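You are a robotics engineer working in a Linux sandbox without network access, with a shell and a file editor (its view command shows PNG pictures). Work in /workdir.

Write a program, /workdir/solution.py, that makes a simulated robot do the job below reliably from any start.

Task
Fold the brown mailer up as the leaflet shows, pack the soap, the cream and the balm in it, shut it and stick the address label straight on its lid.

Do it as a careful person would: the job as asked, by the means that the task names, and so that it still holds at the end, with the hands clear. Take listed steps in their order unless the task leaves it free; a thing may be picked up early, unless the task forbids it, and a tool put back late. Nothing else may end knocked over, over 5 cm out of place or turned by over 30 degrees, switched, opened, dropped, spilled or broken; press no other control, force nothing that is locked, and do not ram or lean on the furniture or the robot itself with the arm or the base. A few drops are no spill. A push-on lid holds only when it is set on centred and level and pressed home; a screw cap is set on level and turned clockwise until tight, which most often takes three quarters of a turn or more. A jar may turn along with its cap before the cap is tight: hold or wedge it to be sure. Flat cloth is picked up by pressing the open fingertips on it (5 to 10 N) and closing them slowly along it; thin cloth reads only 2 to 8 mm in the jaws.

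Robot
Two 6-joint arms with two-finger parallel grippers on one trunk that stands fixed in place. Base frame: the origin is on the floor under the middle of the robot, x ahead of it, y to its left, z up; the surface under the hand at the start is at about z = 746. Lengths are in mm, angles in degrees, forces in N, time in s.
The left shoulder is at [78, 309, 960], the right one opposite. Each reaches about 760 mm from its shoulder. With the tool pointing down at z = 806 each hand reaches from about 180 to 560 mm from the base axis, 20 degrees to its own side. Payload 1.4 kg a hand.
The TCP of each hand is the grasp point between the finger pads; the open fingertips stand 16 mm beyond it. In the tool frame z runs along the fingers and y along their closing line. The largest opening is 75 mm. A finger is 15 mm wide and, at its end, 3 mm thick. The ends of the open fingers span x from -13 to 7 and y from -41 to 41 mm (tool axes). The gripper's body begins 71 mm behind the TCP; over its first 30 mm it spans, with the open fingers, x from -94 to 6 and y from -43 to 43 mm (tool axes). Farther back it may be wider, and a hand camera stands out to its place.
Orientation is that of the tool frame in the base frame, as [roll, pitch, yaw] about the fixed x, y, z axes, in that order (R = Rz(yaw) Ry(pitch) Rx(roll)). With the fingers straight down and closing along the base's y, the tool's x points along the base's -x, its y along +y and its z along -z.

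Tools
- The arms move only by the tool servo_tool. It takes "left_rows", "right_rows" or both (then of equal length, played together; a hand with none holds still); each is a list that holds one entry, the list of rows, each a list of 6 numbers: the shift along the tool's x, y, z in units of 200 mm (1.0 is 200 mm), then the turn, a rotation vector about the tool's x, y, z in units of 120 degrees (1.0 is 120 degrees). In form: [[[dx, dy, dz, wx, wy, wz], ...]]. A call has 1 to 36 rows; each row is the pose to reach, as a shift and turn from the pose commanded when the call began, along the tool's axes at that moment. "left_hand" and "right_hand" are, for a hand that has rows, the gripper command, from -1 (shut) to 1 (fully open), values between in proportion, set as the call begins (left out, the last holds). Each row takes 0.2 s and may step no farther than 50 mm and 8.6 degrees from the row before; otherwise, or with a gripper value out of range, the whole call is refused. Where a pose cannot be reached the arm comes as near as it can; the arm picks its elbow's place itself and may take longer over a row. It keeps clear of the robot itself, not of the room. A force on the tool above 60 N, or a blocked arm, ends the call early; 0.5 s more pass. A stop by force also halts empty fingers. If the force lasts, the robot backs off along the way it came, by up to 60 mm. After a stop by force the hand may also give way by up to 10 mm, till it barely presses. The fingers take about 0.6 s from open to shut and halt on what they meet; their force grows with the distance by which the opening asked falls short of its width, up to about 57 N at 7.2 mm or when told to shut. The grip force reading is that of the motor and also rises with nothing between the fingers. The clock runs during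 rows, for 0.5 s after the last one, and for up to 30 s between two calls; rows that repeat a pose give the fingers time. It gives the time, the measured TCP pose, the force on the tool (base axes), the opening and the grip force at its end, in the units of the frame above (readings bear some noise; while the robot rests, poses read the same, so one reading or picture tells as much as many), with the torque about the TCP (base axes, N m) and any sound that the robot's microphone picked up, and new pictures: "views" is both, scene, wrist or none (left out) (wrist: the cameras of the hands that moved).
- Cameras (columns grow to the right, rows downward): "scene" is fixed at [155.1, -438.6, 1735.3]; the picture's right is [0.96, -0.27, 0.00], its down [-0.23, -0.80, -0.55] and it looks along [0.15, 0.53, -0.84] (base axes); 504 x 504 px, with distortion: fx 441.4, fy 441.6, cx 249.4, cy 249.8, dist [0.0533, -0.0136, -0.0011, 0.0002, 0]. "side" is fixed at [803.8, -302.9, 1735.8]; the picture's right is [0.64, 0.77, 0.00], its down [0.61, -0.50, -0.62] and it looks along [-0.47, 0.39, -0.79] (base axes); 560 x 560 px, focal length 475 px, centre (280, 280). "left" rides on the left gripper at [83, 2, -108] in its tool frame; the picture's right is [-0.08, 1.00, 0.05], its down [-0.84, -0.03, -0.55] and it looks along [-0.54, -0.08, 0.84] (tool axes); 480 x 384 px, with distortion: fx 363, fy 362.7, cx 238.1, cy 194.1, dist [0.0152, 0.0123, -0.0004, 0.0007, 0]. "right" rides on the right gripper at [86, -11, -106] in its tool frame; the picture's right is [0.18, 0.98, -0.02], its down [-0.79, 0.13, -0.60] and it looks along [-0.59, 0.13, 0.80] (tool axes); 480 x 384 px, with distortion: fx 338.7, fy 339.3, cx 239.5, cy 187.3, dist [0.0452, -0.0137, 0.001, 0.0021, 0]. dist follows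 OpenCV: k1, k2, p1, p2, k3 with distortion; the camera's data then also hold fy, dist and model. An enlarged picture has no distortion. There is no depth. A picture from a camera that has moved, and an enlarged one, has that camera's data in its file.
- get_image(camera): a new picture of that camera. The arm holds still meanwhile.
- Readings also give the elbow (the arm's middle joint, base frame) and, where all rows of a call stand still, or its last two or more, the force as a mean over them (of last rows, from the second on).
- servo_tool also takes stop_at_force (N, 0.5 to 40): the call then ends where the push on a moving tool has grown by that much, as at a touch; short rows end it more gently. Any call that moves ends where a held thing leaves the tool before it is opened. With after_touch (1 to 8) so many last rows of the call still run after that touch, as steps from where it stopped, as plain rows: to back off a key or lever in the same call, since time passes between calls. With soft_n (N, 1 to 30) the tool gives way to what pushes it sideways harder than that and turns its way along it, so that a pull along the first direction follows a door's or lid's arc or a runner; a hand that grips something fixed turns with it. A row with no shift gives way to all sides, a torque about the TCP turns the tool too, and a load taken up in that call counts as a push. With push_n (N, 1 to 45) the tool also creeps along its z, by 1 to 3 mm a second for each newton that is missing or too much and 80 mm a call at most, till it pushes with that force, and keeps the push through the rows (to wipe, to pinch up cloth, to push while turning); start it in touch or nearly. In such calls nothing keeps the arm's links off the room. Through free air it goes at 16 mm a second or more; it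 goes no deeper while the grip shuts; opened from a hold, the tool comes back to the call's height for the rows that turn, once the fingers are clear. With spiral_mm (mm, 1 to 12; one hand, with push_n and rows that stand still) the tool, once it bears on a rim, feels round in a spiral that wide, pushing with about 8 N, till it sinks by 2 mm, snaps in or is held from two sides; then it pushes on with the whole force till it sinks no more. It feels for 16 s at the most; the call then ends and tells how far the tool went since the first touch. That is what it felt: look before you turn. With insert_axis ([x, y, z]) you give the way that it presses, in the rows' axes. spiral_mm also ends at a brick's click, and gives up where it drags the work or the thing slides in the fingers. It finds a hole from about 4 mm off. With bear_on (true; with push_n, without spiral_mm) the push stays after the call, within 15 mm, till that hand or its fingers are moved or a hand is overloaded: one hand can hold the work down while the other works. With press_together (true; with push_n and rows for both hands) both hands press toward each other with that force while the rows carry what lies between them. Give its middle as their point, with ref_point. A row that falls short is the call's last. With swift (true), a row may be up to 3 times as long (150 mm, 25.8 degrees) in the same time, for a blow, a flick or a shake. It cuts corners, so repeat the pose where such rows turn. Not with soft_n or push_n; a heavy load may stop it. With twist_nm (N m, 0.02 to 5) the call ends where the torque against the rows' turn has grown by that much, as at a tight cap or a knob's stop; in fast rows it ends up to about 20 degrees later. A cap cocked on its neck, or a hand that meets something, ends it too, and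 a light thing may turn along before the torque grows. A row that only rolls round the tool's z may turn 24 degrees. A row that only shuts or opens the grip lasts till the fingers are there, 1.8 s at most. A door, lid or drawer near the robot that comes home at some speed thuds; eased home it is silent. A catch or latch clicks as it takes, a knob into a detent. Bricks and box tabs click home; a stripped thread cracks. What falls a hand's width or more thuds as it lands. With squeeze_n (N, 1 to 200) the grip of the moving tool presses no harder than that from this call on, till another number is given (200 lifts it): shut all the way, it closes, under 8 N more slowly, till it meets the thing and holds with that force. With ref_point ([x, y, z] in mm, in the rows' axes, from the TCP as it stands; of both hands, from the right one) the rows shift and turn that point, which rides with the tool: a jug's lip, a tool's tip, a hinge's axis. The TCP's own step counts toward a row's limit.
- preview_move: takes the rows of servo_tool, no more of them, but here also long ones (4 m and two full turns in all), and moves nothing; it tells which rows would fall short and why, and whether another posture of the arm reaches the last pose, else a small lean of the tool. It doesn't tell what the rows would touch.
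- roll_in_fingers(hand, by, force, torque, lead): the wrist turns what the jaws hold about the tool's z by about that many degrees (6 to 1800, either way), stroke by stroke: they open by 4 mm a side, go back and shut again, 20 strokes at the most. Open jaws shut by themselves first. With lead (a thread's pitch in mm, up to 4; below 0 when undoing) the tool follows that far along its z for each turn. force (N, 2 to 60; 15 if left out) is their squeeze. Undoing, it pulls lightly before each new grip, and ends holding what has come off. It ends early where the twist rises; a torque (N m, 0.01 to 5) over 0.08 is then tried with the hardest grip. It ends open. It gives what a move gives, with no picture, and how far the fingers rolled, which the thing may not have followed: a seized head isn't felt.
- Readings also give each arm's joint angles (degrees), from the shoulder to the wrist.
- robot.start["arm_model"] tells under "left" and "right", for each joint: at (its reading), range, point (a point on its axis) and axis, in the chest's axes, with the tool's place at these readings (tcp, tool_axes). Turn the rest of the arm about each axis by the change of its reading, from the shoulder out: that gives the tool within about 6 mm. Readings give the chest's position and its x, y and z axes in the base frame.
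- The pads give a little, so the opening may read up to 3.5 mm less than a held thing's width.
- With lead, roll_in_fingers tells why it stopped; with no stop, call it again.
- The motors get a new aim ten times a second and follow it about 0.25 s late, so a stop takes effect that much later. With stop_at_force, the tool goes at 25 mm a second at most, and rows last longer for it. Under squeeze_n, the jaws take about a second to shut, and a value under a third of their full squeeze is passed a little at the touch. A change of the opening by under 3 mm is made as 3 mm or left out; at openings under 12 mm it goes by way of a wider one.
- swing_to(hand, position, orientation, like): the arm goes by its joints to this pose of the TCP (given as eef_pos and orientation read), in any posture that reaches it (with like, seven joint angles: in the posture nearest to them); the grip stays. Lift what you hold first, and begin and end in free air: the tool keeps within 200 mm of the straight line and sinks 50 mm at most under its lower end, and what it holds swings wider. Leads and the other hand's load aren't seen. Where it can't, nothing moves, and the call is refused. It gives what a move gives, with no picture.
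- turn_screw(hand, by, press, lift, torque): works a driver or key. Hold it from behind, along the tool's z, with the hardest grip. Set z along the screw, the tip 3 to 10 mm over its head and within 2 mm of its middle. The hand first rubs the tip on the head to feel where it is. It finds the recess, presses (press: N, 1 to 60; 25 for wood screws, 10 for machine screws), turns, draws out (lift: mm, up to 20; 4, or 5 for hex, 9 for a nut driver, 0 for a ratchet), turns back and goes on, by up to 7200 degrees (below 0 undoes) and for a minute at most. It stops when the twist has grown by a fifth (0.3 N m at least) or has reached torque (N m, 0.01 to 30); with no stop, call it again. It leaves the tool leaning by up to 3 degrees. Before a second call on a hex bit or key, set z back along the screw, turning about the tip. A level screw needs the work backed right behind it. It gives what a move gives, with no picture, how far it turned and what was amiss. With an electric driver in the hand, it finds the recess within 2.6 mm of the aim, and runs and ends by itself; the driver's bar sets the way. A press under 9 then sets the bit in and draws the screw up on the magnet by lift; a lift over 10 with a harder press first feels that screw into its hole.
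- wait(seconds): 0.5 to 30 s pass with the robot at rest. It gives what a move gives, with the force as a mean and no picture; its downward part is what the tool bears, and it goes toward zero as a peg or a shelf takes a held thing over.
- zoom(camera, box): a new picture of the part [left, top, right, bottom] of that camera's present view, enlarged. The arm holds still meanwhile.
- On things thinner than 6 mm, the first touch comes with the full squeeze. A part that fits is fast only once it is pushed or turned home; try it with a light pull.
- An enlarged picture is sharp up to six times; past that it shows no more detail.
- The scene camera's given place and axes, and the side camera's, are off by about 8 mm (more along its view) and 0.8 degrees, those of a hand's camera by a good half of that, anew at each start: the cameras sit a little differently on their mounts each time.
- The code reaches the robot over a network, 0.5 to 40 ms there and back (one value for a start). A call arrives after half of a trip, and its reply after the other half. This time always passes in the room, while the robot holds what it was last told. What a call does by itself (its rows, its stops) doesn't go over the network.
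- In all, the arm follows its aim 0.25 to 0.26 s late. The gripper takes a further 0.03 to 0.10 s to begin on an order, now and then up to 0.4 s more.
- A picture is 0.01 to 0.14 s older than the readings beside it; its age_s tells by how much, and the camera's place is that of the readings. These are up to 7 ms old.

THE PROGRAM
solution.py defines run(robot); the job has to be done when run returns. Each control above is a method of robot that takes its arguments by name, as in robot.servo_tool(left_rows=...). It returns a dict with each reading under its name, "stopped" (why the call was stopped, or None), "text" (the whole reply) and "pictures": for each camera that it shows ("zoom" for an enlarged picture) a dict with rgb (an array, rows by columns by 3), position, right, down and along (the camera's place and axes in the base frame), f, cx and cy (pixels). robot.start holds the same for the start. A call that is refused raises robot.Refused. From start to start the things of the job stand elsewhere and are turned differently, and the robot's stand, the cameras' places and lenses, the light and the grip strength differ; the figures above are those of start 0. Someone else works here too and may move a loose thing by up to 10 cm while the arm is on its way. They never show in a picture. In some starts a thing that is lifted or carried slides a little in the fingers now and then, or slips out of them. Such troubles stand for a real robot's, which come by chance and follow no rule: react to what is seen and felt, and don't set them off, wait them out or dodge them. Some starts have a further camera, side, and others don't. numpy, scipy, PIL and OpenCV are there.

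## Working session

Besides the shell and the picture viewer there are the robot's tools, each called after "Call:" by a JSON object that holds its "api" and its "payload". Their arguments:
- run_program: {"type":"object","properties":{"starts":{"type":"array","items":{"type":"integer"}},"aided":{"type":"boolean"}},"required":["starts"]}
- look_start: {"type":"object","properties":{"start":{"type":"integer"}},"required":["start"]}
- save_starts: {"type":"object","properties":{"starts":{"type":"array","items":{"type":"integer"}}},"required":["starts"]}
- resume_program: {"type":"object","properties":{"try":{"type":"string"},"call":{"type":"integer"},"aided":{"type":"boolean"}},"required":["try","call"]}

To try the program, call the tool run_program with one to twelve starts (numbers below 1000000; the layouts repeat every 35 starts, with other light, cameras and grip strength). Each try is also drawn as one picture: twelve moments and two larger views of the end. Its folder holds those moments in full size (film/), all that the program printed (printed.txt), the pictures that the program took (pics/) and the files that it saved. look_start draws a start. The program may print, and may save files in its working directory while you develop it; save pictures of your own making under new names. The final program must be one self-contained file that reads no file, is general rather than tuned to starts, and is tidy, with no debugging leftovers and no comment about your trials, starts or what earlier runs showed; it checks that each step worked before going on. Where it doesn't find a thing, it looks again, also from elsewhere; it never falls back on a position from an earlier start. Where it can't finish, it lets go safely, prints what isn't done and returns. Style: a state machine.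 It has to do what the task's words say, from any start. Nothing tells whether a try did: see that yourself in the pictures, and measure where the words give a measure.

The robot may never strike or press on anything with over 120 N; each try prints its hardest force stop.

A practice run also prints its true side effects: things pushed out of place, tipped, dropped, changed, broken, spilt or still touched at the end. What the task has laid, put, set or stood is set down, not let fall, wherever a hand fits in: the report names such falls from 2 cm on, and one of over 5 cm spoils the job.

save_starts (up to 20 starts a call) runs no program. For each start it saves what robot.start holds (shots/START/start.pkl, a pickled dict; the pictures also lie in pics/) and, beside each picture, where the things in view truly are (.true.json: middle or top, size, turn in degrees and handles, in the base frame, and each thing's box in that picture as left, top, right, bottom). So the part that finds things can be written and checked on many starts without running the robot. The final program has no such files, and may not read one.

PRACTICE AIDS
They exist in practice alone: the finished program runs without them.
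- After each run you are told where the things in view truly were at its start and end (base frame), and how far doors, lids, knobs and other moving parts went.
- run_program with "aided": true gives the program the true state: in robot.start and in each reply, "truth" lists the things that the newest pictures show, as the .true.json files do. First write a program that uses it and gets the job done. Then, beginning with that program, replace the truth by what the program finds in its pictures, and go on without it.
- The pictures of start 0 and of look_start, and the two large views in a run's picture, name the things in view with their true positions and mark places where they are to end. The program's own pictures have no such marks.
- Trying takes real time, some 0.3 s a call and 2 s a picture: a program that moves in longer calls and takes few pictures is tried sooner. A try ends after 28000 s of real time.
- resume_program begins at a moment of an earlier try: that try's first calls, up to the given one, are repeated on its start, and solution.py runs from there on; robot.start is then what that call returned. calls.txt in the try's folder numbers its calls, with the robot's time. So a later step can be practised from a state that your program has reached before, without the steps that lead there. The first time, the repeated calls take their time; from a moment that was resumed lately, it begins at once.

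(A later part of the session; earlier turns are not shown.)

```bash
cd /workdir && cat src/b_card.py; python3 tools/show.py 082_start186 -c 4 -s 360 -i 4 6 9 11 19 21 36 39 41 49 51 56
```

```text
from a_kin import *  # DEV


# ---------------------------------------------------------------- the mailer's shape
# Mailer frame: origin on the table under the middle of the bottom, x toward the lid,
# y to the left, z up. Lengths are those of the die cut.

THICK = 3.0
MID = THICK / 2
DEPTH, WIDTH, HEIGHT = 56.5, 98.3, 63.0
LID_AT, TUCK_AT, TUCK_END = 119.4, 227.8, 284.4
EAR_AT, EAR_END = 95.0, 147.5
TOP_AT, INNER_AT, INNER_END = 161.4, 168.1, 229.5
WING_AT, WING_END = 86.7, 141.1
SIGN = {"left": 1, "right": -1}


class Panel:
    """A stiff part of the blank. Its rim lists (x, y, cut): cut marks the edge to the next corner."""

    def __init__(self, parent, point, axis, rim, holes=()):
        self.parent, self.point, self.axis = parent, vec(*point, MID), np.array(axis, float)
        self.outline = np.array([c[:2] for c in rim], float)
        places, normals = [], []
        for loop, way in [(rim, 1)] + [(hole, -1) for hole in holes]:
            xy = np.array([c[:2] for c in loop], float)
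            nxt = np.roll(xy, -1, 0)
            way *= np.sign((xy[:, 0] * nxt[:, 1] - xy[:, 1] * nxt[:, 0]).sum())
            for a, b, corner in zip(xy, nxt, loop):
                length = np.linalg.norm(b - a)
                count = max(1, int((length - 3) / 4))
                if corner[2] and length > 4:
                    for s in (np.arange(count) - (count - 1) / 2) * 4 / length + 0.5:
                        places.append([*(a + s * (b - a)), MID])
                        normals.append(way * vec(b[1] - a[1], a[0] - b[0], 0) / length)
        self.places, self.normals = np.reshape(places, (-1, 3)), np.reshape(normals, (-1, 3))
        self.corner = self.outline.min(0) - 2
        cover = np.ones((np.ptp(self.outline, axis=0)[::-1] + 5).astype(int), np.uint8)
        cv2.fillPoly(cover, [np.round((self.outline - self.corner) * 8).astype(np.int32)], 0, shift=3)
        self.beside = ndimage.distance_transform_edt(cover) - ndimage.distance_transform_edt(1 - cover)

    def outside(self, xy):
        """How far points in the panel's plane lie beyond its rim; negative within."""
        within = np.clip(xy - self.corner, 0, np.array(self.beside.shape[::-1]) - 1)
        i = np.round(within).astype(int)
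        return self.beside[i[..., 1], i[..., 0]] + np.linalg.norm(xy - self.corner - within, axis=-1)

    def covers(self, xy):
        return self.outside(xy) < 0


def die_cut():
    def both(half):
        back = [(x, -y, half[i - 1][2] if i else 0) for i, (x, y, _) in enumerate(half)]
        return half + back[::-1]

    slots = [[(a * 17.7, b * 89.6, 1), (a * 41.3, b * 89.6, 1), (a * 41.3, b * 94.1, 1), (a * 17.7, b * 94.1, 1)]
             for a in (1, -1) for b in (1, -1)]
    panels = {
        "bottom": Panel(None, (-DEPTH, 0), -EY, both([(-DEPTH, WIDTH, 0), (DEPTH, WIDTH, 0)]), slots),
        "front": Panel(None, (-DEPTH, 0), EY, both(
            [(-DEPTH, 95.7, 0), (-119.1, 95.7, 1), (-119.1, 11, 1), (-113.6, 9.5, 1), (-109.6, 5.5, 1),
             (-108.1, 0.1, 1)])),
        "back": Panel("bottom", (DEPTH, 0), -EY, both([(DEPTH, 95.7, 0), (LID_AT, 95.7, 0)])),
        "lid": Panel("back", (LID_AT, 0), -EY, both(
            [(LID_AT, 87.7, 0), (220.7, 87.7, 1), (228.4, 87.7, 1), (228.4, 82.7, 0)])),
        "tuck": Panel("lid", (TUCK_AT, 0), -EY, both(
            [(TUCK_AT, 82.7, 1), (264.4, 82.7, 1), (272.1, 81.2, 1), (278.5, 76.8, 1), (282.9, 70.4, 1),
             (TUCK_END, 62.7, 1)])),
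    }
    ear = [(59.4, EAR_AT, 1), (59.4, 144, 1), (62.6, EAR_END, 1), (101.3, EAR_END, 1), (115.1, 122.8, 1),
           (116.9, EAR_AT, 0)]
    for side, s in SIGN.items():
        for name, parent, at, rim in (
            ("outer", "bottom", WIDTH, [(-56.5, WIDTH, 1), (-57.7, 104, 1), (-57.7, 162.2, 0), (57.7, 162.2, 1),
                                        (57.7, 104, 1), (56.5, WIDTH, 0)]),
            ("top", side + " outer", TOP_AT, [(-53.7, TOP_AT, 1), (-53.6, INNER_AT, 0), (53.6, INNER_AT, 1),
                                              (53.7, TOP_AT, 0)]),
            ("inner", side + " top", INNER_AT, [
                (-53.6, INNER_AT, 1), (-50.7, INNER_END, 1), (-40.5, INNER_END, 0), (-38.5, 232.5, 0),
                (-20.5, 232.5, 0), (-18.5, INNER_END, 1), (18.5, INNER_END, 0), (20.5, 232.5, 0), (38.5, 232.5, 0),
                (40.5, INNER_END, 1), (50.7, INNER_END, 1), (53.6, INNER_AT, 0)]),
            ("front ear", "front", EAR_AT, [(-x, y, cut) for x, y, cut in ear]),
            ("back ear", "back", EAR_AT, ear),
            ("wing", "lid", WING_AT, [(121.4, WING_AT, 1), (123.9, 98, 1), (130.6, 110, 1), (141.2, 122.2, 1),
                                      (153.7, 132.2, 1), (167.9, WING_END, 1), (202.9, WING_END, 1),
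                                      (221.2, WING_AT, 0)]),
        ):
            panels[f"{side} {name}"] = Panel(parent, (0, s * at), s * EX, [(x, s * y, cut) for x, y, cut in rim])
    return panels


PANELS = die_cut()


def folded(angles):
    """Pose of each panel in the mailer frame. Bottom and front wall both swing up from the table, about one crease."""
    poses = {}
    for name, p in PANELS.items():
        poses[name] = poses.get(p.parent, np.eye(4)) @ hinge(p.point, p.axis, angles.get(name, 0.0))
    return poses


def cut_edges(angles):
    """Points along all cut edges with their outward normals and their panels' normals."""
    poses = folded(angles)
    places = np.vstack([apply(poses[n], p.places) for n, p in PANELS.items()])
    normals = np.vstack([p.normals @ poses[n][:3, :3].T for n, p in PANELS.items()])
    faces = np.vstack([np.tile(poses[n][:3, 2], (len(p.places), 1)) for n, p in PANELS.items()])
    return places, normals, faces


EDGE_OWNER = np.concatenate([[n] * len(p.places) for n, p in PANELS.items()])


def in_sight(angles, places, owners, eye):
    """Which points no other panel hides from the eye."""
    seen = np.ones(len(places), bool)
    for name, t in folded(angles).items():
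        back = inv(t)
        a, b = apply(back, places), apply(back, eye)
        s = (MID - a[:, 2]) / (b[2] - a[:, 2] + 1e-9)
        cross = a + s[:, None] * (b - a)
        seen &= ~((s > 0) & (s < 1) & (np.abs(a[:, 2] - MID) > MID + 0.2) & (owners != name)
                  & PANELS[name].covers(cross[:, :2]))
    return seen


# ---------------------------------------------------------------- pictures

class View:
    """A picture with its camera."""

    def __init__(self, picture):
        self.rgb = np.asarray(picture["rgb"], np.uint8)
        axes = np.c_[picture["right"], picture["down"], picture["along"]]
        self.pose = frame(Rotation.from_matrix(axes).as_matrix(), picture["position"])
        self.f = vec(picture["f"], picture.get("fy", picture["f"]))
        self.centre = vec(picture["cx"], picture["cy"]) - 0.5
        self.dist = np.array(picture.get("dist", np.zeros(5)), float)
        log = np.log(self.rgb.astype(np.float32) + 6)
        self.layers = np.dstack([np.log(self.rgb.astype(np.float32) @ np.float32([0.3, 0.59, 0.11]) + 6),
                                 log[..., 0] - log[..., 1], log[..., 1] - log[..., 2]])
        self.free = np.ones(self.rgb.shape[:2], np.float32)

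    def distort(self, xy):
        k1, k2, p1, p2, k3 = self.dist
        x, y = xy[..., 0], xy[..., 1]
        r2 = np.minimum(x * x + y * y, 1.5)
        s = 1 + r2 * (k1 + r2 * (k2 + r2 * k3))
        return np.stack([x * s + 2 * p1 * x * y + p2 * (r2 + 2 * x * x),
                         y * s + p1 * (r2 + 2 * y * y) + 2 * p2 * x * y], -1)

    def project(self, pts, pose):
        c = apply(inv(pose), pts)
        xy = np.clip(c[..., :2] / np.maximum(c[..., 2:], 1e-3), -4, 4)
        return self.distort(xy) * self.f + self.centre

    def rays(self, px, pose):
        seen = (np.asarray(px, float) - self.centre) / self.f
        xy = seen.copy()
        for _ in range(5):
            xy += seen - self.distort(xy)
        return np.concatenate([xy, np.ones_like(xy[..., :1])], -1) @ pose[:3, :3].T

    def on_plane(self, px, pose, z):
        d = self.rays(px, pose)
        return pose[:3, 3] + d * (z - pose[2, 3]) / d[..., 2:]


def sample(image, px):
    """The image's values at these pixels; zero outside."""
    flat = np.ascontiguousarray(px, np.float32).reshape(-1, px.shape[-2], 2)
    out = cv2.remap(image, flat, None, cv2.INTER_LINEAR, borderMode=cv2.BORDER_CONSTANT)
    return out.reshape(px.shape[:-1] + image.shape[2:])


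def plan_grid(low, high, step, z):
    x, y = np.meshgrid(np.arange(low[0], high[0], step), np.arange(low[1], high[1], step))
    return np.dstack([x, y, np.full_like(x, z)])


def placed(x, y, yaw, z=0.0):
    return frame(rot(EZ, yaw), (x, y, z))


def search_blank(view, pose, reach, yaws, step):
    """Best place of the flat blank on the plane z = 0, within reach of the origin, and its score."""
    half = np.ceil((300 + np.asarray(reach)) / step) * step
    px = view.project(plan_grid(-half, half + 1, step, THICK), pose)
    coarse = max(0.5, 0.4 * step * view.f[0] / np.linalg.norm(pose[:3, 3]))
    valid = cv2.erode((sample(view.free, px) > 0.99).astype(np.float32), np.ones((5, 5)))
    red = cv2.GaussianBlur(sample(cv2.GaussianBlur(view.layers[..., 1], (0, 0), coarse), px), (0, 0), 1.0)
    slope = np.dstack(np.gradient(red)[::-1])
    slope *= (valid / (np.linalg.norm(slope, axis=2) + 0.02))[..., None]
    dark = cv2.morphologyEx(view.layers[..., 0], cv2.MORPH_BLACKHAT, np.ones((7, 7)))
    dark = sample(cv2.GaussianBlur(np.clip(dark - 0.1, 0, 0.4), (0, 0), coarse), px) * valid
    dark = cv2.GaussianBlur(dark, (0, 0), 1.0) - cv2.GaussianBlur(dark, (0, 0), 4.0)
    field = np.dstack([slope, 5 * dark]).astype(np.float32)
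    places, normals, _ = cut_edges({})
    size = int(np.ceil(300 / step))
    best = (-1.0, None)
    for yaw in yaws:
        r = rot(EZ, yaw)
        p, n = places @ r.T, normals @ r.T
        facing = (n * unit(pose[:3, 3] - p)).sum(1) > 0.1
        stencil = np.zeros((2 * size + 1, 2 * size + 1, 3), np.float32)
        i = np.round(p[:, :2] / step).astype(int) + size
        np.add.at(stencil, (i[:, 1], i[:, 0]), np.c_[-n[:, :2], facing])
        _, score, _, at = cv2.minMaxLoc(cv2.matchTemplate(field, stencil, cv2.TM_CCORR))
        if score > best[0]:
            best = (score, placed(*((np.array(at) + size) * step - half), yaw))
    return best[1], best[0]


def profiles(view, px, across, reach):
    """The picture's layers along short lines through px, and whether each line is unobstructed."""
    offsets = np.arange(-reach, reach + 0.1, 0.5)
    line = px[:, None] + offsets[None, :, None] * across[:, None]
    along = across[:, None, ::-1] * vec(1, -1)
    values = sum(sample(view.layers, line + k * along) for k in (-1.5, 0, 1.5)) / 3
    return offsets, values, sample(view.free, line) > 0.99


def peaks(offsets, score, spread):
    """Sub-pixel place and height of the best peak in each row, nearer ones preferred."""
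    top = (score >= np.roll(score, 1, 1)) & (score > np.roll(score, -1, 1))
    i = np.argmax(np.where(top, np.minimum(score, 2.5) * np.exp(-0.5 * (offsets / spread) ** 2), 0), 1)
    i = np.clip(i, 1, len(offsets) - 2)
    a, b, c = (score[np.arange(len(i)), i + k] for k in (-1, 0, 1))
    shift = np.clip(0.5 * (a - c) / np.minimum(a - 2 * b + c, -1e-9), -1, 1)
    return offsets[i] + 0.5 * shift, np.where(top[np.arange(len(i)), i] & (np.minimum(a, c) > 0), b, 0)


def match_edges(view, pose, angles, spread, only=None):
    """Look for the mailer's cut edges near where they should show.

    Returns the edge points used, how far off their panel's middle plane each is taken,
    the search directions, the found pixels and a weight for each.
    """
    places, normals, faces = cut_edges(angles)
    sight = unit(pose[:3, 3] - places)
    side = np.sign((faces * sight).sum(1))
    px = view.project(places, pose)
    along = view.project(places + np.cross(faces, normals), pose) - px
    across = unit(along[:, ::-1] * vec(1, -1) + 1e-9)
    across *= np.sign(((view.project(places + normals, pose) - px) * across).sum(1))[:, None]
    width = np.abs(((view.project(places + THICK * faces, pose) - px) * across).sum(1))
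    dark = ((normals * sight).sum(1) > 0) & (width > 0.5)
    lift = np.where(dark, 0, side * MID)
    px = view.project(places + lift[:, None] * faces, pose)
    use = (sample(view.free, px) > 0.99) & in_sight(angles, places, EDGE_OWNER, pose[:3, 3])
    use &= ~crowded(angles, places + 2.6 * normals)
    if only is not None:
        use &= np.isin(EDGE_OWNER, only)
    index = np.flatnonzero(use)
    if not len(index):
        return index, lift[index], across[index], px[index], lift[index]
    px, across, width, dark = px[index], across[index], width[index], dark[index]
    margin = 0.5 * width.max() + 3
    offsets, values, free = profiles(view, px, across, np.ceil(2.5 * spread + margin))
    light = ndimage.gaussian_filter1d(values[..., 0], 1.2, axis=1)
    rise = np.gradient(light, axis=1)
    rows, cols = np.arange(len(px))[:, None], np.arange(len(offsets))[None]
    k = np.maximum(np.round(width), 2).astype(int)[:, None]
    before, after = -rise[rows, np.maximum(cols - k, 0)], rise[rows, np.minimum(cols + k, cols.max())]
    ridge = np.where(np.minimum(before, after) > 0, np.sqrt(np.abs(before * after)), 0) / 0.04
    step = -ndimage.gaussian_filter1d(values[..., 1], 2.5, axis=1, order=1) / 0.009
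    score = np.where(dark[:, None], ridge, step) * ndimage.minimum_filter1d(free, 13, axis=1)
    score[:, np.abs(offsets) > 2.5 * spread + 0.6] = 0
    offset, height = peaks(offsets, score, spread)
    weight = np.clip(height - 0.4, 0, 1) * np.where(dark, 1.0, 0.5)
    return index, lift[index], across, px + offset[:, None] * across, weight


def crowded(angles, points):
    """Which points lie within some panel: an edge so close to another is no clear feature."""
    hit = np.zeros(len(points), bool)
    for name, t in folded(angles).items():
        p = apply(inv(t), points)
        hit |= (np.abs(p[:, 2] - MID) < MID) & PANELS[name].covers(p[:, :2]) & (EDGE_OWNER != name)
    return hit


def refine(x, sigma, measure, spreads, mean=0.0):
    """Robust Gauss-Newton fit. measure(x, spread) gives a residual function and weights."""
    x = np.array(x, float)
    prior = 1 / np.asarray(sigma, float) ** 2
    for spread in spreads:
        residual, weight = measure(x, spread)
        r = residual(x)
        jac = np.stack([(residual(x + d) - r) / 0.02 for d in 0.02 * np.eye(len(x))], 1)
        step = np.zeros(len(x))
        for _ in range(6):
            w = weight / (1 + ((r + jac @ step) / (0.4 * spread)) ** 2) / (0.5 * spread) ** 2
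            info = jac.T @ (jac * w[:, None])
            step = -np.linalg.solve(info + np.diag(prior), jac.T @ (w * r) + prior * (x - mean))
        x += step
    return x, info, residual(x), weight


def fit_camera(view, pose, angles, sigma, spreads, only=None):
    """The camera's pose in the mailer frame, with its information matrix and the edges' agreement."""
    def measure(x, spread):
        index, lift, across, found, weight = match_edges(view, nudge(pose, x), angles, spread, only)
        places, _, faces = cut_edges(angles)
        pts = places[index] + lift[:, None] * faces[index]
        return (lambda y: ((view.project(pts, nudge(pose, y)) - found) * across).sum(1)), weight

    x, info, r, weight = refine(np.zeros(6), sigma, measure, spreads)
    good = int(((np.abs(r) < 1.2) & (weight > 0.1)).sum())
    return nudge(pose, x), info, good, good / max(len(r), 1)
/workdir/runs/082_start186 7
```

View /workdir/view/a.png

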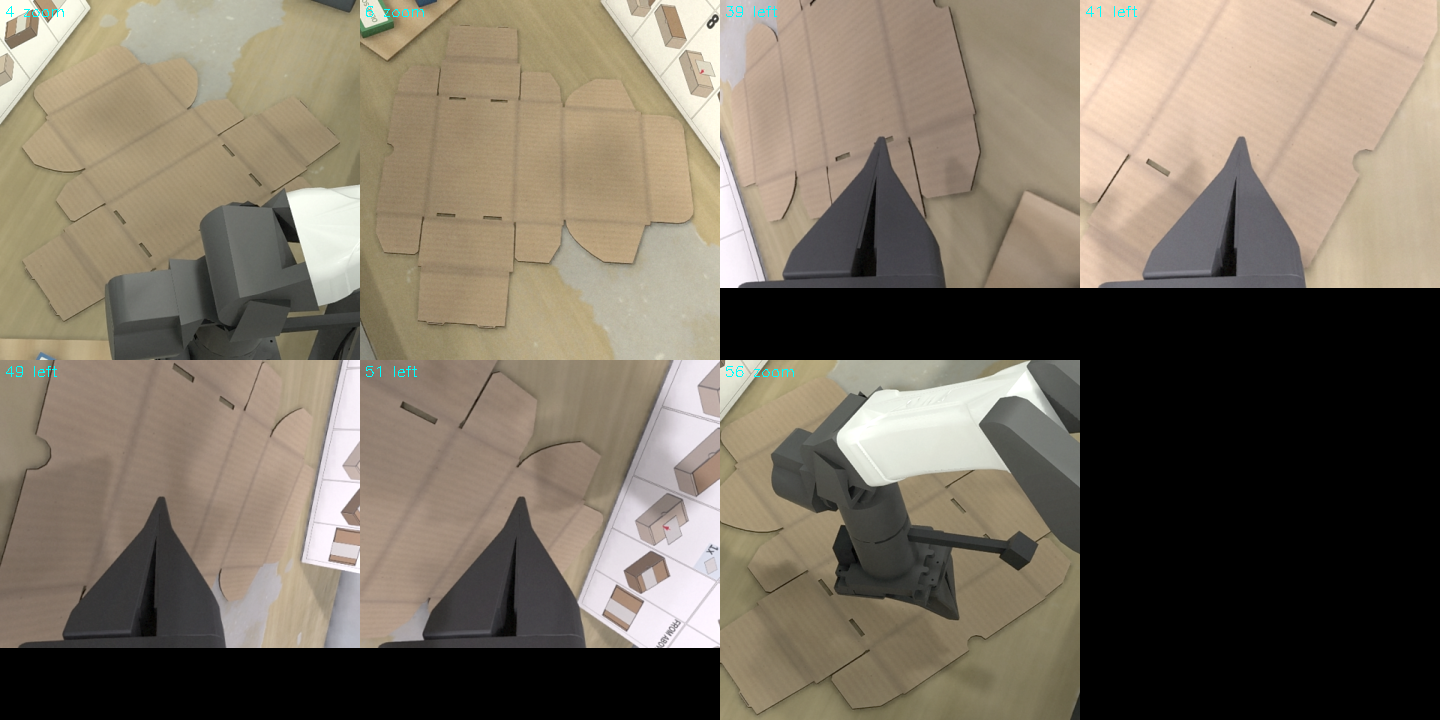

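```bash
cd /workdir && cat tools/data.py; cat src/b_fit.py; for r in runs/082_*; do echo $r $(grep -h "sight " $r/notes.txt | awk '{printf "%s ", $6}' | cut -c1-140); done
```

```text
"""offline access to logged pictures with the program's own classes"""
import sys,pickle,os,glob,numpy as np,json,time
sys.path.insert(0,'/workdir/tools')
from sheet import sheet
src='\n'.join(l for f in sorted(glob.glob('/workdir/src/[a-z]_*.py')) for l in open(f).read().split('\n') if not l.endswith('# DEV'))
open('/tmp/all.py','w').write(src); G={'__name__':'sol','CHECKPOINT':''}; exec(compile(src,'/tmp/all.py','exec'),G)
globals().update({k:v for k,v in G.items() if k!='__name__'}); thaw=G['_thaw']
def load(run): return pickle.load(open(glob.glob(f'/workdir/runs/{run}')[0]+'/log.pkl','rb'))
def job_of(run,k=0,cls='Labeller'):
    f=sorted(glob.glob(f'/workdir/runs/{run}/ck_*.pkl'),key=lambda f:int(f.split('_')[-1][:-4]))[k]
    c=G.get('Job',G[cls]); job=c.__new__(c); job.__dict__.update(thaw(pickle.load(open(f,'rb'))[1])); job.arms=job.rig.arms; return job
def view_of(job,e):
    for h,a in job.arms.items(): a.q,a.slack,a.opening=e['q'][h]
    (c,p),=e['reply']['pictures'].items()
    if c in HANDS: return c,job.arms[c].view(p)
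    v=View(p); c=min(e['fixed'],key=lambda k:np.linalg.norm(e['fixed'][k][:2,3]-v.pose[:2,3])); v.pose=job.rig.fixed[c].pose; return c,v
def pics(L): return [e for e in L if e['reply'].get('pictures')]
def all_truth(L):
    T={}
    for e in L:
        for t in e['reply'].get('truth',[]): T.setdefault(t['name'],t)
    return T
def work_from_true(job,T):
    m=T['brown mailer']; return job.place@inv(placed(*m['centre'][:2],m['yaw']+90,m['centre'][2]-1.5))
from b_card import *  # DEV


# ---------------------------------------------------------------- measuring the folded mailer

NAMES = list(PANELS)
CHANCE = 0.4


def mark_out():
    """Points along the cut edges and on both sides of each crease: place, outward normal, panel and crease."""
    rows = []
    for i, (name, p) in enumerate(PANELS.items()):
        rows += [(*place, *normal, i, -1) for place, normal in zip(p.places, p.normals)]
        away = np.cross(EZ, p.axis)
        ends = (p.outline @ p.axis[:2])[np.abs((p.outline - p.point[:2]) @ away[:2]) < 0.5]
        for s in np.arange(ends.min() + 3, ends.max() - 2, 6.0) if i else ():
            place = p.point + s * p.axis
            rows += [(*place, *-away, i, i), (*place, *away, NAMES.index(p.parent or "bottom"), i)]
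    rows = np.array(rows)
    return np.dstack([np.c_[rows[:, :3], np.ones(len(rows))], np.c_[rows[:, 3:6], np.zeros(len(rows))]]), *rows[:, 6:].T.astype(int)


def panel_map():
    """The number of the panel at each square millimetre round the flat blank."""
    numbers = np.full((601, 601), -1, np.int32)
    for i, p in enumerate(PANELS.values()):
        cv2.fillPoly(numbers, [np.round((p.outline + 300) * 8).astype(np.int32)], i, shift=3)
    return numbers


MARKS, MARK_PANEL, MARK_CREASE = mark_out()
PANEL_MAP = panel_map()


def panel_poses(folds):
    return np.array(list(folded(dict(zip(NAMES, folds))).values()))


def mark_heights(poses):
    return (poses[..., MARK_PANEL, 2, :] * MARKS[..., 0]).sum(-1)


def unhidden(poses, points, owners, eye):
    """Which points (shape, point, 3) no other panel hides, for each set of panel poses."""
    seen = np.ones(points.shape[:2], bool)
    for i, t in enumerate(np.swapaxes(poses, 0, 1)):
        a, b = ((p - t[:, None, :3, 3]) @ t[:, :3, :3] - MID * EZ for p in (points, eye))
        shape, point = np.nonzero((a[..., 2] * b[..., 2] < 0) & (np.abs(a[..., 2]) > 0.8) & (owners != i) & seen)
        a, b = a[shape, point], b[shape, 0]
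        x, y = np.clip(a[:, :2] + (b - a)[:, :2] * a[:, 2:] / (a - b)[:, 2:] + 300.5, 0, 600).astype(int).T
        seen[shape, point] = PANEL_MAP[y, x] != i
    return seen


class Sighting:
    """A picture of the mailer, with its edges sorted by direction."""

    def __init__(self, view, doubt):
        self.view, self.doubt = view, doubt
        x, y = np.meshgrid(np.arange(-5, 6), np.arange(-5, 6))
        slopes, combs = [], []
        for c, s in (polar(1, 15 * k) for k in range(12)):
            a, b = c * x + s * y, c * y - s * x
            kernel = a * np.exp(-a * a / 2 - b * b / 12)
            slopes.append([cv2.filter2D(view.layers[..., k], -1, kernel / kernel[a > 0].sum()) for k in (0, 1)])
            combs.append(((np.abs(a) < 2.3) & (np.abs(b) < 0.55)).astype(np.uint8))
        light, red = np.swapaxes(slopes, 0, 1)

        def crests(stack, low, high):
            least = np.maximum(0.8 * stack.max(0), low)
            for slope, comb in zip(stack, combs * 2):
                crest = np.minimum((slope - low) / (high - low), 1) * (slope >= np.maximum(cv2.dilate(slope, comb), least))
                crest = 1.15 * cv2.GaussianBlur(cv2.dilate(crest, np.ones((3, 3))), (0, 0), 1.0)
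                yield CHANCE / 2 + view.free * (crest - CHANCE / 2)

        self.steps = np.array(list(crests(np.hypot(light, 1.3 * red), 0.025, 0.08)))
        self.rises = np.maximum(list(crests(np.concatenate([light, -light]), 0.04, 0.15)), np.tile(0.75 * self.steps, (2, 1, 1)))

    def pixels(self, px):
        x, y = (np.clip(px[..., k] + 0.5, 0, self.view.free.shape[1 - k] - 1).astype(int) for k in (0, 1))
        return y, x

    def trace(self, place, shapes, poses):
        """How each mark would show for each set of folds.

        Gives its point, its pixel, the direction across it, half the width of the dark strip
        that a cut edge shows (else 0) and a weight, which is 0 where it is hidden.
        """
        view, eye = self.view, inv(place) @ self.view.pose
        points, normals = np.moveaxis(poses[:, MARK_PANEL, :3] @ MARKS, -1, 0)
        faces, sight = poses[..., :3, 2][:, MARK_PANEL], eye[:3, 3] - points
        side, cut = np.sign((faces * sight).sum(-1)), MARK_CREASE < 0
        bend = (shapes + shapes[:, :1] * (np.arange(len(NAMES)) == 1))[:, MARK_CREASE] * ~cut
        px = view.project(points, eye)
        along = view.project(points + np.cross(faces, normals), eye) - px
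        across = unit(along[..., ::-1] * vec(1, -1) + 1e-9)
        half = np.abs(((view.project(points + MID * faces, eye) - px) * across).sum(-1))
        half = np.maximum(half, 1.2) * (cut & ((normals * sight).sum(-1) > 0) & (half > 0.3))
        inset = np.tan(np.radians(np.clip(side * bend, 0, 110) / 2))
        points = points + MID * ((side * (half == 0))[..., None] * faces - inset[..., None] * normals)
        px = view.project(points, eye)
        weight = np.linalg.norm(along, axis=-1) * np.linalg.norm(sight, axis=-1) / view.f[0]
        weight = np.minimum(weight, 1) * np.where(cut, 1 + (half > 0), np.clip((np.abs(bend) - 15) / 30, 0, 1))
        weight *= (sample(view.free, px) > 0.99) & unhidden(poses, points, MARK_PANEL, eye[:3, 3])
        return points, px, across, half, weight

    def evidence(self, px, across, half):
        """How clearly (0 to 1) the picture shows such edges."""
        k = np.round(np.arctan2(across[..., 1], across[..., 0]) * 12 / np.pi).astype(int)
        step = half[..., None] * across
        a, b = self.rises[(k % 24, *self.pixels(px + step))], self.rises[((k + 12) % 24, *self.pixels(px - step))]
        return np.where(half > 0, 0.4 * np.minimum(a, b) + 0.6 * np.maximum(a, b), self.steps[(k % 12, *self.pixels(px))])

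    def rate_places(self, place, folds, moves):
        """Agreement with the picture for each move (x, y, turn) of the whole mailer."""
        traced = self.trace(place, folds[None], panel_poses(folds)[None])
        points, _, across, half, weight = (part[traced[-1] > 0][::2] for part in traced)
        eye = inv(place) @ self.view.pose
        scores = np.zeros(len(moves))
        for turn in np.unique(moves[:, 2]):
            here = moves[:, 2] == turn
            px = self.view.project(points @ rot(EZ, turn).T + (moves[here] * (1, 1, 0))[:, None], eye)
            scores[here] = 2 * (self.evidence(px, across @ rot(EZ, turn)[:2, :2], half) - CHANCE) @ weight
        return scores

    def rate_shapes(self, place, shapes, poses):
        """Each panel's agreement with the picture for each set of folds. An edge in the picture counts only once."""
        points, px, across, half, weight = self.trace(place, shapes, poses)
        gain = self.evidence(px, across, half) - CHANCE
        moving = np.ptp(points, axis=0).max(-1) > 4
        ways = np.round(np.arctan2(across[..., 1], across[..., 0]) * 12 / np.pi).astype(int) % 12
        still = ~moving & (weight > 0).all(0)
        taken = np.zeros(self.steps.shape, np.uint8)
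        ends = px[0, :, None] + 3 * across[0, :, None, ::-1] * np.array([(1, -1), (-1, 1)])
        for k, layer in enumerate(taken):
            cv2.polylines(layer, list(np.round(ends[still & ((ways[0] - k + 1) % 12 < 3)]).astype(np.int32)), False, 1, 3)
        gain[moving & (gain > 0) & (taken[(ways, *self.pixels(px))] > 0)] *= 0.2
        return (gain * weight) @ np.eye(len(NAMES))[MARK_PANEL]


class Estimate:
    """The mailer's place and folds as several pictures show them. doubts: how far off (degrees) each fold may be."""

    def __init__(self, place, angles, doubts, sightings):
        self.base, self.sightings = place, sightings
        self.expected, self.doubts = (np.array([d[n] for n in NAMES], float) for d in (angles, doubts))
        self.x = np.r_[np.zeros(3), self.expected, np.zeros(6 * len(sightings))]
        self.margins, self.sound = dict.fromkeys(NAMES, np.inf), False

    def split(self, x):
        """The folds, and the mailer's place as each camera has it."""
        place = self.base @ placed(*x[:3])
        return x[3:3 + len(NAMES)], [nudge(place, d) for d in x[3 + len(NAMES):].reshape(-1, 6)]

    @property
    def place(self):
        return self.base @ placed(*self.x[:3])

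    @property
    def angles(self):
        """The folds, with no panel below the table and a flat blank quite flat."""
        folds = self.split(self.x)[0].copy()
        if np.abs(mark_heights(panel_poses(folds)) - MID).max() < 5:
            folds[:] = 0
        for i in np.repeat(np.arange(len(NAMES)), 6):
            folds[i] += mark_heights(panel_poses(folds))[MARK_PANEL == i].min() < MID - 0.6
        return dict(zip(NAMES, map(float, folds)))

    def seek_place(self, reach, step, turn, turn_step):
        shifts, turns = np.arange(-reach, reach + 0.1, step), np.arange(-turn, turn + 0.1, turn_step)
        moves = np.stack(np.meshgrid(shifts, shifts, turns), -1)
        scores = [s.rate_places(self.place, self.split(self.x)[0], moves.reshape(-1, 3)).reshape(moves.shape[:3])
                  for s in self.sightings]
        total = sum(s + ndimage.maximum_filter(s, 3) for s in scores) / 2 - 30 * ((moves / (reach, reach, turn)) ** 2).sum(-1)
        self.base = self.place @ placed(*moves.reshape(-1, 3)[total.argmax()])
        self.x[:3] = 0
        return self

    def seek_fold(self, i):
        folds, places = self.split(self.x)
        tries = self.expected[i] + np.arange(-160, 161, 2.0)
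        tries = tries[(np.abs(tries - self.expected[i]) <= 3 * self.doubts[i]) & (tries > -60) & (tries < (125 if i else 45))]
        shapes = np.tile(folds, (len(tries), 1))
        shapes[:, i] = tries
        poses = np.array([panel_poses(s) for s in shapes])
        lowest = mark_heights(poses)[:, MARK_PANEL == i].min(1)
        tries, shapes, poses = (part[lowest >= min(-5, lowest.max())] for part in (tries, shapes, poses))
        score = sum(s.rate_shapes(p, shapes, poses) for s, p in zip(self.sightings, places))
        score = score[:, i] + np.maximum(np.delete(score, i, 1), -3).sum(1)
        score -= 3 * np.log1p(((tries - self.expected[i]) / min(self.doubts[i], 10)) ** 2)
        best = self.x[3 + i] = tries[score.argmax()]
        self.margins[NAMES[i]] = score.max() - score[np.abs(tries - best) > 9].max(initial=score.min())
        self.curves = {**getattr(self, "curves", {}), NAMES[i]: (tries, score)}  # TRACE

    def polish(self, spreads):
        offsets = np.arange(-8, 8.1, 0.5)

        def measure(x, spread):
            folds, places = self.split(x)
            poses = panel_poses(folds)
            matches, weights = [], []
            for sighting, place in zip(self.sightings, places):
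                traced = sighting.trace(place, folds[None], poses[None])
                points, px, across, half, weight = (part[traced[-1] > 0] for part in traced)
                owners = MARK_PANEL[traced[-1][0] > 0]
                shown = sighting.evidence(px[:, None] + offsets[:, None] * across[:, None], across[:, None], half[:, None])
                offset, height = peaks(offsets, ndimage.gaussian_filter1d(shown, 1.5, axis=1), spread)
                local = ((points - poses[owners, :3, 3])[:, None] @ poses[owners, :3, :3])[:, 0]
                matches.append((sighting.view, owners, local, across, px + offset[:, None] * across))
                weights.append(0.3 * weight * height ** 2 * (np.abs(offset) < 2 * spread))

            def residual(y):
                folds, places = self.split(y)
                t = panel_poses(folds)
                return np.concatenate([
                    ((view.project((t[owners, :3, :3] @ local[..., None])[..., 0] + t[owners, :3, 3], inv(place) @ view.pose)
                      - found) * across).sum(1) for (view, owners, local, across, found), place in zip(matches, places)])

            return residual, np.concatenate(weights)

        sigma = np.r_[30, 30, 10, self.doubts + 0.01, np.ravel([s.doubt * vec(1, 1, 1, 0.4, 0.4, 0.3) for s in self.sightings])]
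        mean = np.r_[self.x[:3], self.expected, np.zeros(6 * len(self.sightings))]
        self.x = refine(self.x, sigma, measure, spreads, mean)[0]

    def agreement(self):
        """Per picture and panel, the weight of the edges that show where they should, and that of all that should."""
        folds, places = self.split(self.x)
        sums = []
        for sighting, place in zip(self.sightings, places):
            _, px, across, half, weight = sighting.trace(place, folds[None], panel_poses(folds)[None])
            sums.append([np.bincount(MARK_PANEL, w[0]) for w in (weight * sighting.evidence(px, across, half), weight)])
        return np.swapaxes(sums, 0, 1)

    def share(self):
        shown, due = self.agreement()
        return shown.sum() / (due.sum() + 30)

    def merit(self):
        shown, due = self.agreement()
        return (shown - CHANCE * due).sum()

    def vague(self):
        """The folds that were sought far and wide, and that the pictures do not settle."""
        return (np.array(list(self.margins.values())) < 10) & (self.doubts > 10)

    def fit(self):
        """Fit the place, then each fold. Where a panel does not show as it should, its folds are sought afresh."""
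        self.seek_place(16, 2, 6, 1)
        self.polish((3, 2))
        unsure = self.doubts > 2
        for attempt in range(3 * (self.share() > 0.33)):
            for i in np.flatnonzero(unsure):
                self.seek_fold(i)
            self.polish((3, 2, 1.5))
            shown, due = self.agreement().sum(1)
            amiss = shown < 0.55 * due - 2
            for i in range(len(NAMES) - 1, 1, -1):
                amiss[NAMES.index(PANELS[NAMES[i]].parent)] |= amiss[i]
            amiss &= self.doubts > 2
            self.doubts[amiss], self.sound = 40, not amiss.any()
            unsure = amiss | self.vague()
            if self.sound and (attempt or not unsure.any()):
                break
        return self
runs/082_start184 0.96 0.93 0.90 0.91 0.95 0.89 0.92 0.95 0.94 0.91 0.83 0.94 0.94 0.90 0.85 0.84 0.94 0.94 0.85 0.82 0.96 0.92 0.89 0.90 0.95 0.92
runs/082_start185 0.91 0.89 0.85 0.85 0.90 0.77 0.92 0.95 0.92 0.93 0.84 0.94 0.90 0.20 0.92 0.94 0.93 0.96 0.97 0.93 0.88 0.86 0.96 0.94 1.00 0.99
runs/082_start186 0.63 0.59 0.68 0.66 0.65 0.58 0.69 0.64 0.72 0.33 0.67 0.60 0.77 0.66 0.41 0.38 0.36 0.50 0.61 0.40 0.32 0.69 0.60 0.58 0.64 0.77 0.66 0.64
runs/082_start187 0.92 0.88 0.93 0.92 0.84 0.90 0.91 0.93 0.88 0.95 0.90 0.94 0.90 0.92 0.92 0.84 0.94 0.89 0.57 0.60 0.89 0.93 0.90 0.86 0.92 0.86 0.77 0.77
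runs/082_start188 0.78 0.85 0.81 0.87 0.70 0.88 0.84 0.78 0.79 0.85 0.90 0.92 0.70 0.95 0.80 0.91 0.91 0.95 0.80 0.92 0.84 0.90 0.89 0.89
runs/082_start189 0.84 0.86 0.88 0.94 0.84 0.92 0.89 0.89 0.81 0.91 0.88 0.84 0.99 0.88 0.81 0.88 0.86 0.82 0.71 0.84 0.84 0.77
runs/082_start190 0.95 0.91 0.91 0.96 0.95 0.95 0.88 0.90 0.99 0.98 0.96 0.90 0.85 0.81 0.90 0.80 0.84 0.86 0.93 0.92 0.84 0.75 0.75 0.86 0.85
runs/082_start191 0.93 0.90 0.82 0.92 0.87 0.89 0.78 0.88 0.78 0.89 0.93 0.94 0.79 0.87 0.93 0.72 0.92 0.91 0.84 0.84 0.90 0.89 0.79 0.91 0.82 0.82 0.87 0.93
runs/082_start192 0.83 0.79 0.89 0.87 0.91 0.87 0.87 0.91 0.79 0.87 0.84 0.67 0.80 0.84 0.86 0.79 0.67 0.80 0.88 0.74 0.71 0.93 0.79 0.85 0.76 0.74
runs/082_start193 0.91 0.94 0.91 0.88 0.84 0.84 0.95 0.95 0.91 0.92 0.89 0.87 0.98 0.89 0.90 0.91 0.92 0.86 0.86 0.95 0.95 0.95 0.89 0.98 0.88
runs/082_start194 0.87 0.92 0.82 0.89 0.89 0.92 0.90 0.94 0.90 0.89 0.91 0.92 0.83 0.93 0.91 0.97 0.94 0.97 0.93 0.90 0.98 0.94 0.96 0.93 0.96 0.95
runs/082_start195 0.88 0.86 0.86 0.83 0.84 0.79 0.91 0.93 0.91 0.86 0.84 0.87 0.70 0.93 0.91 0.81 0.94 0.92 0.88 0.88 0.91 0.89 0.84 0.93 0.96 0.82 0.88 0.88
```

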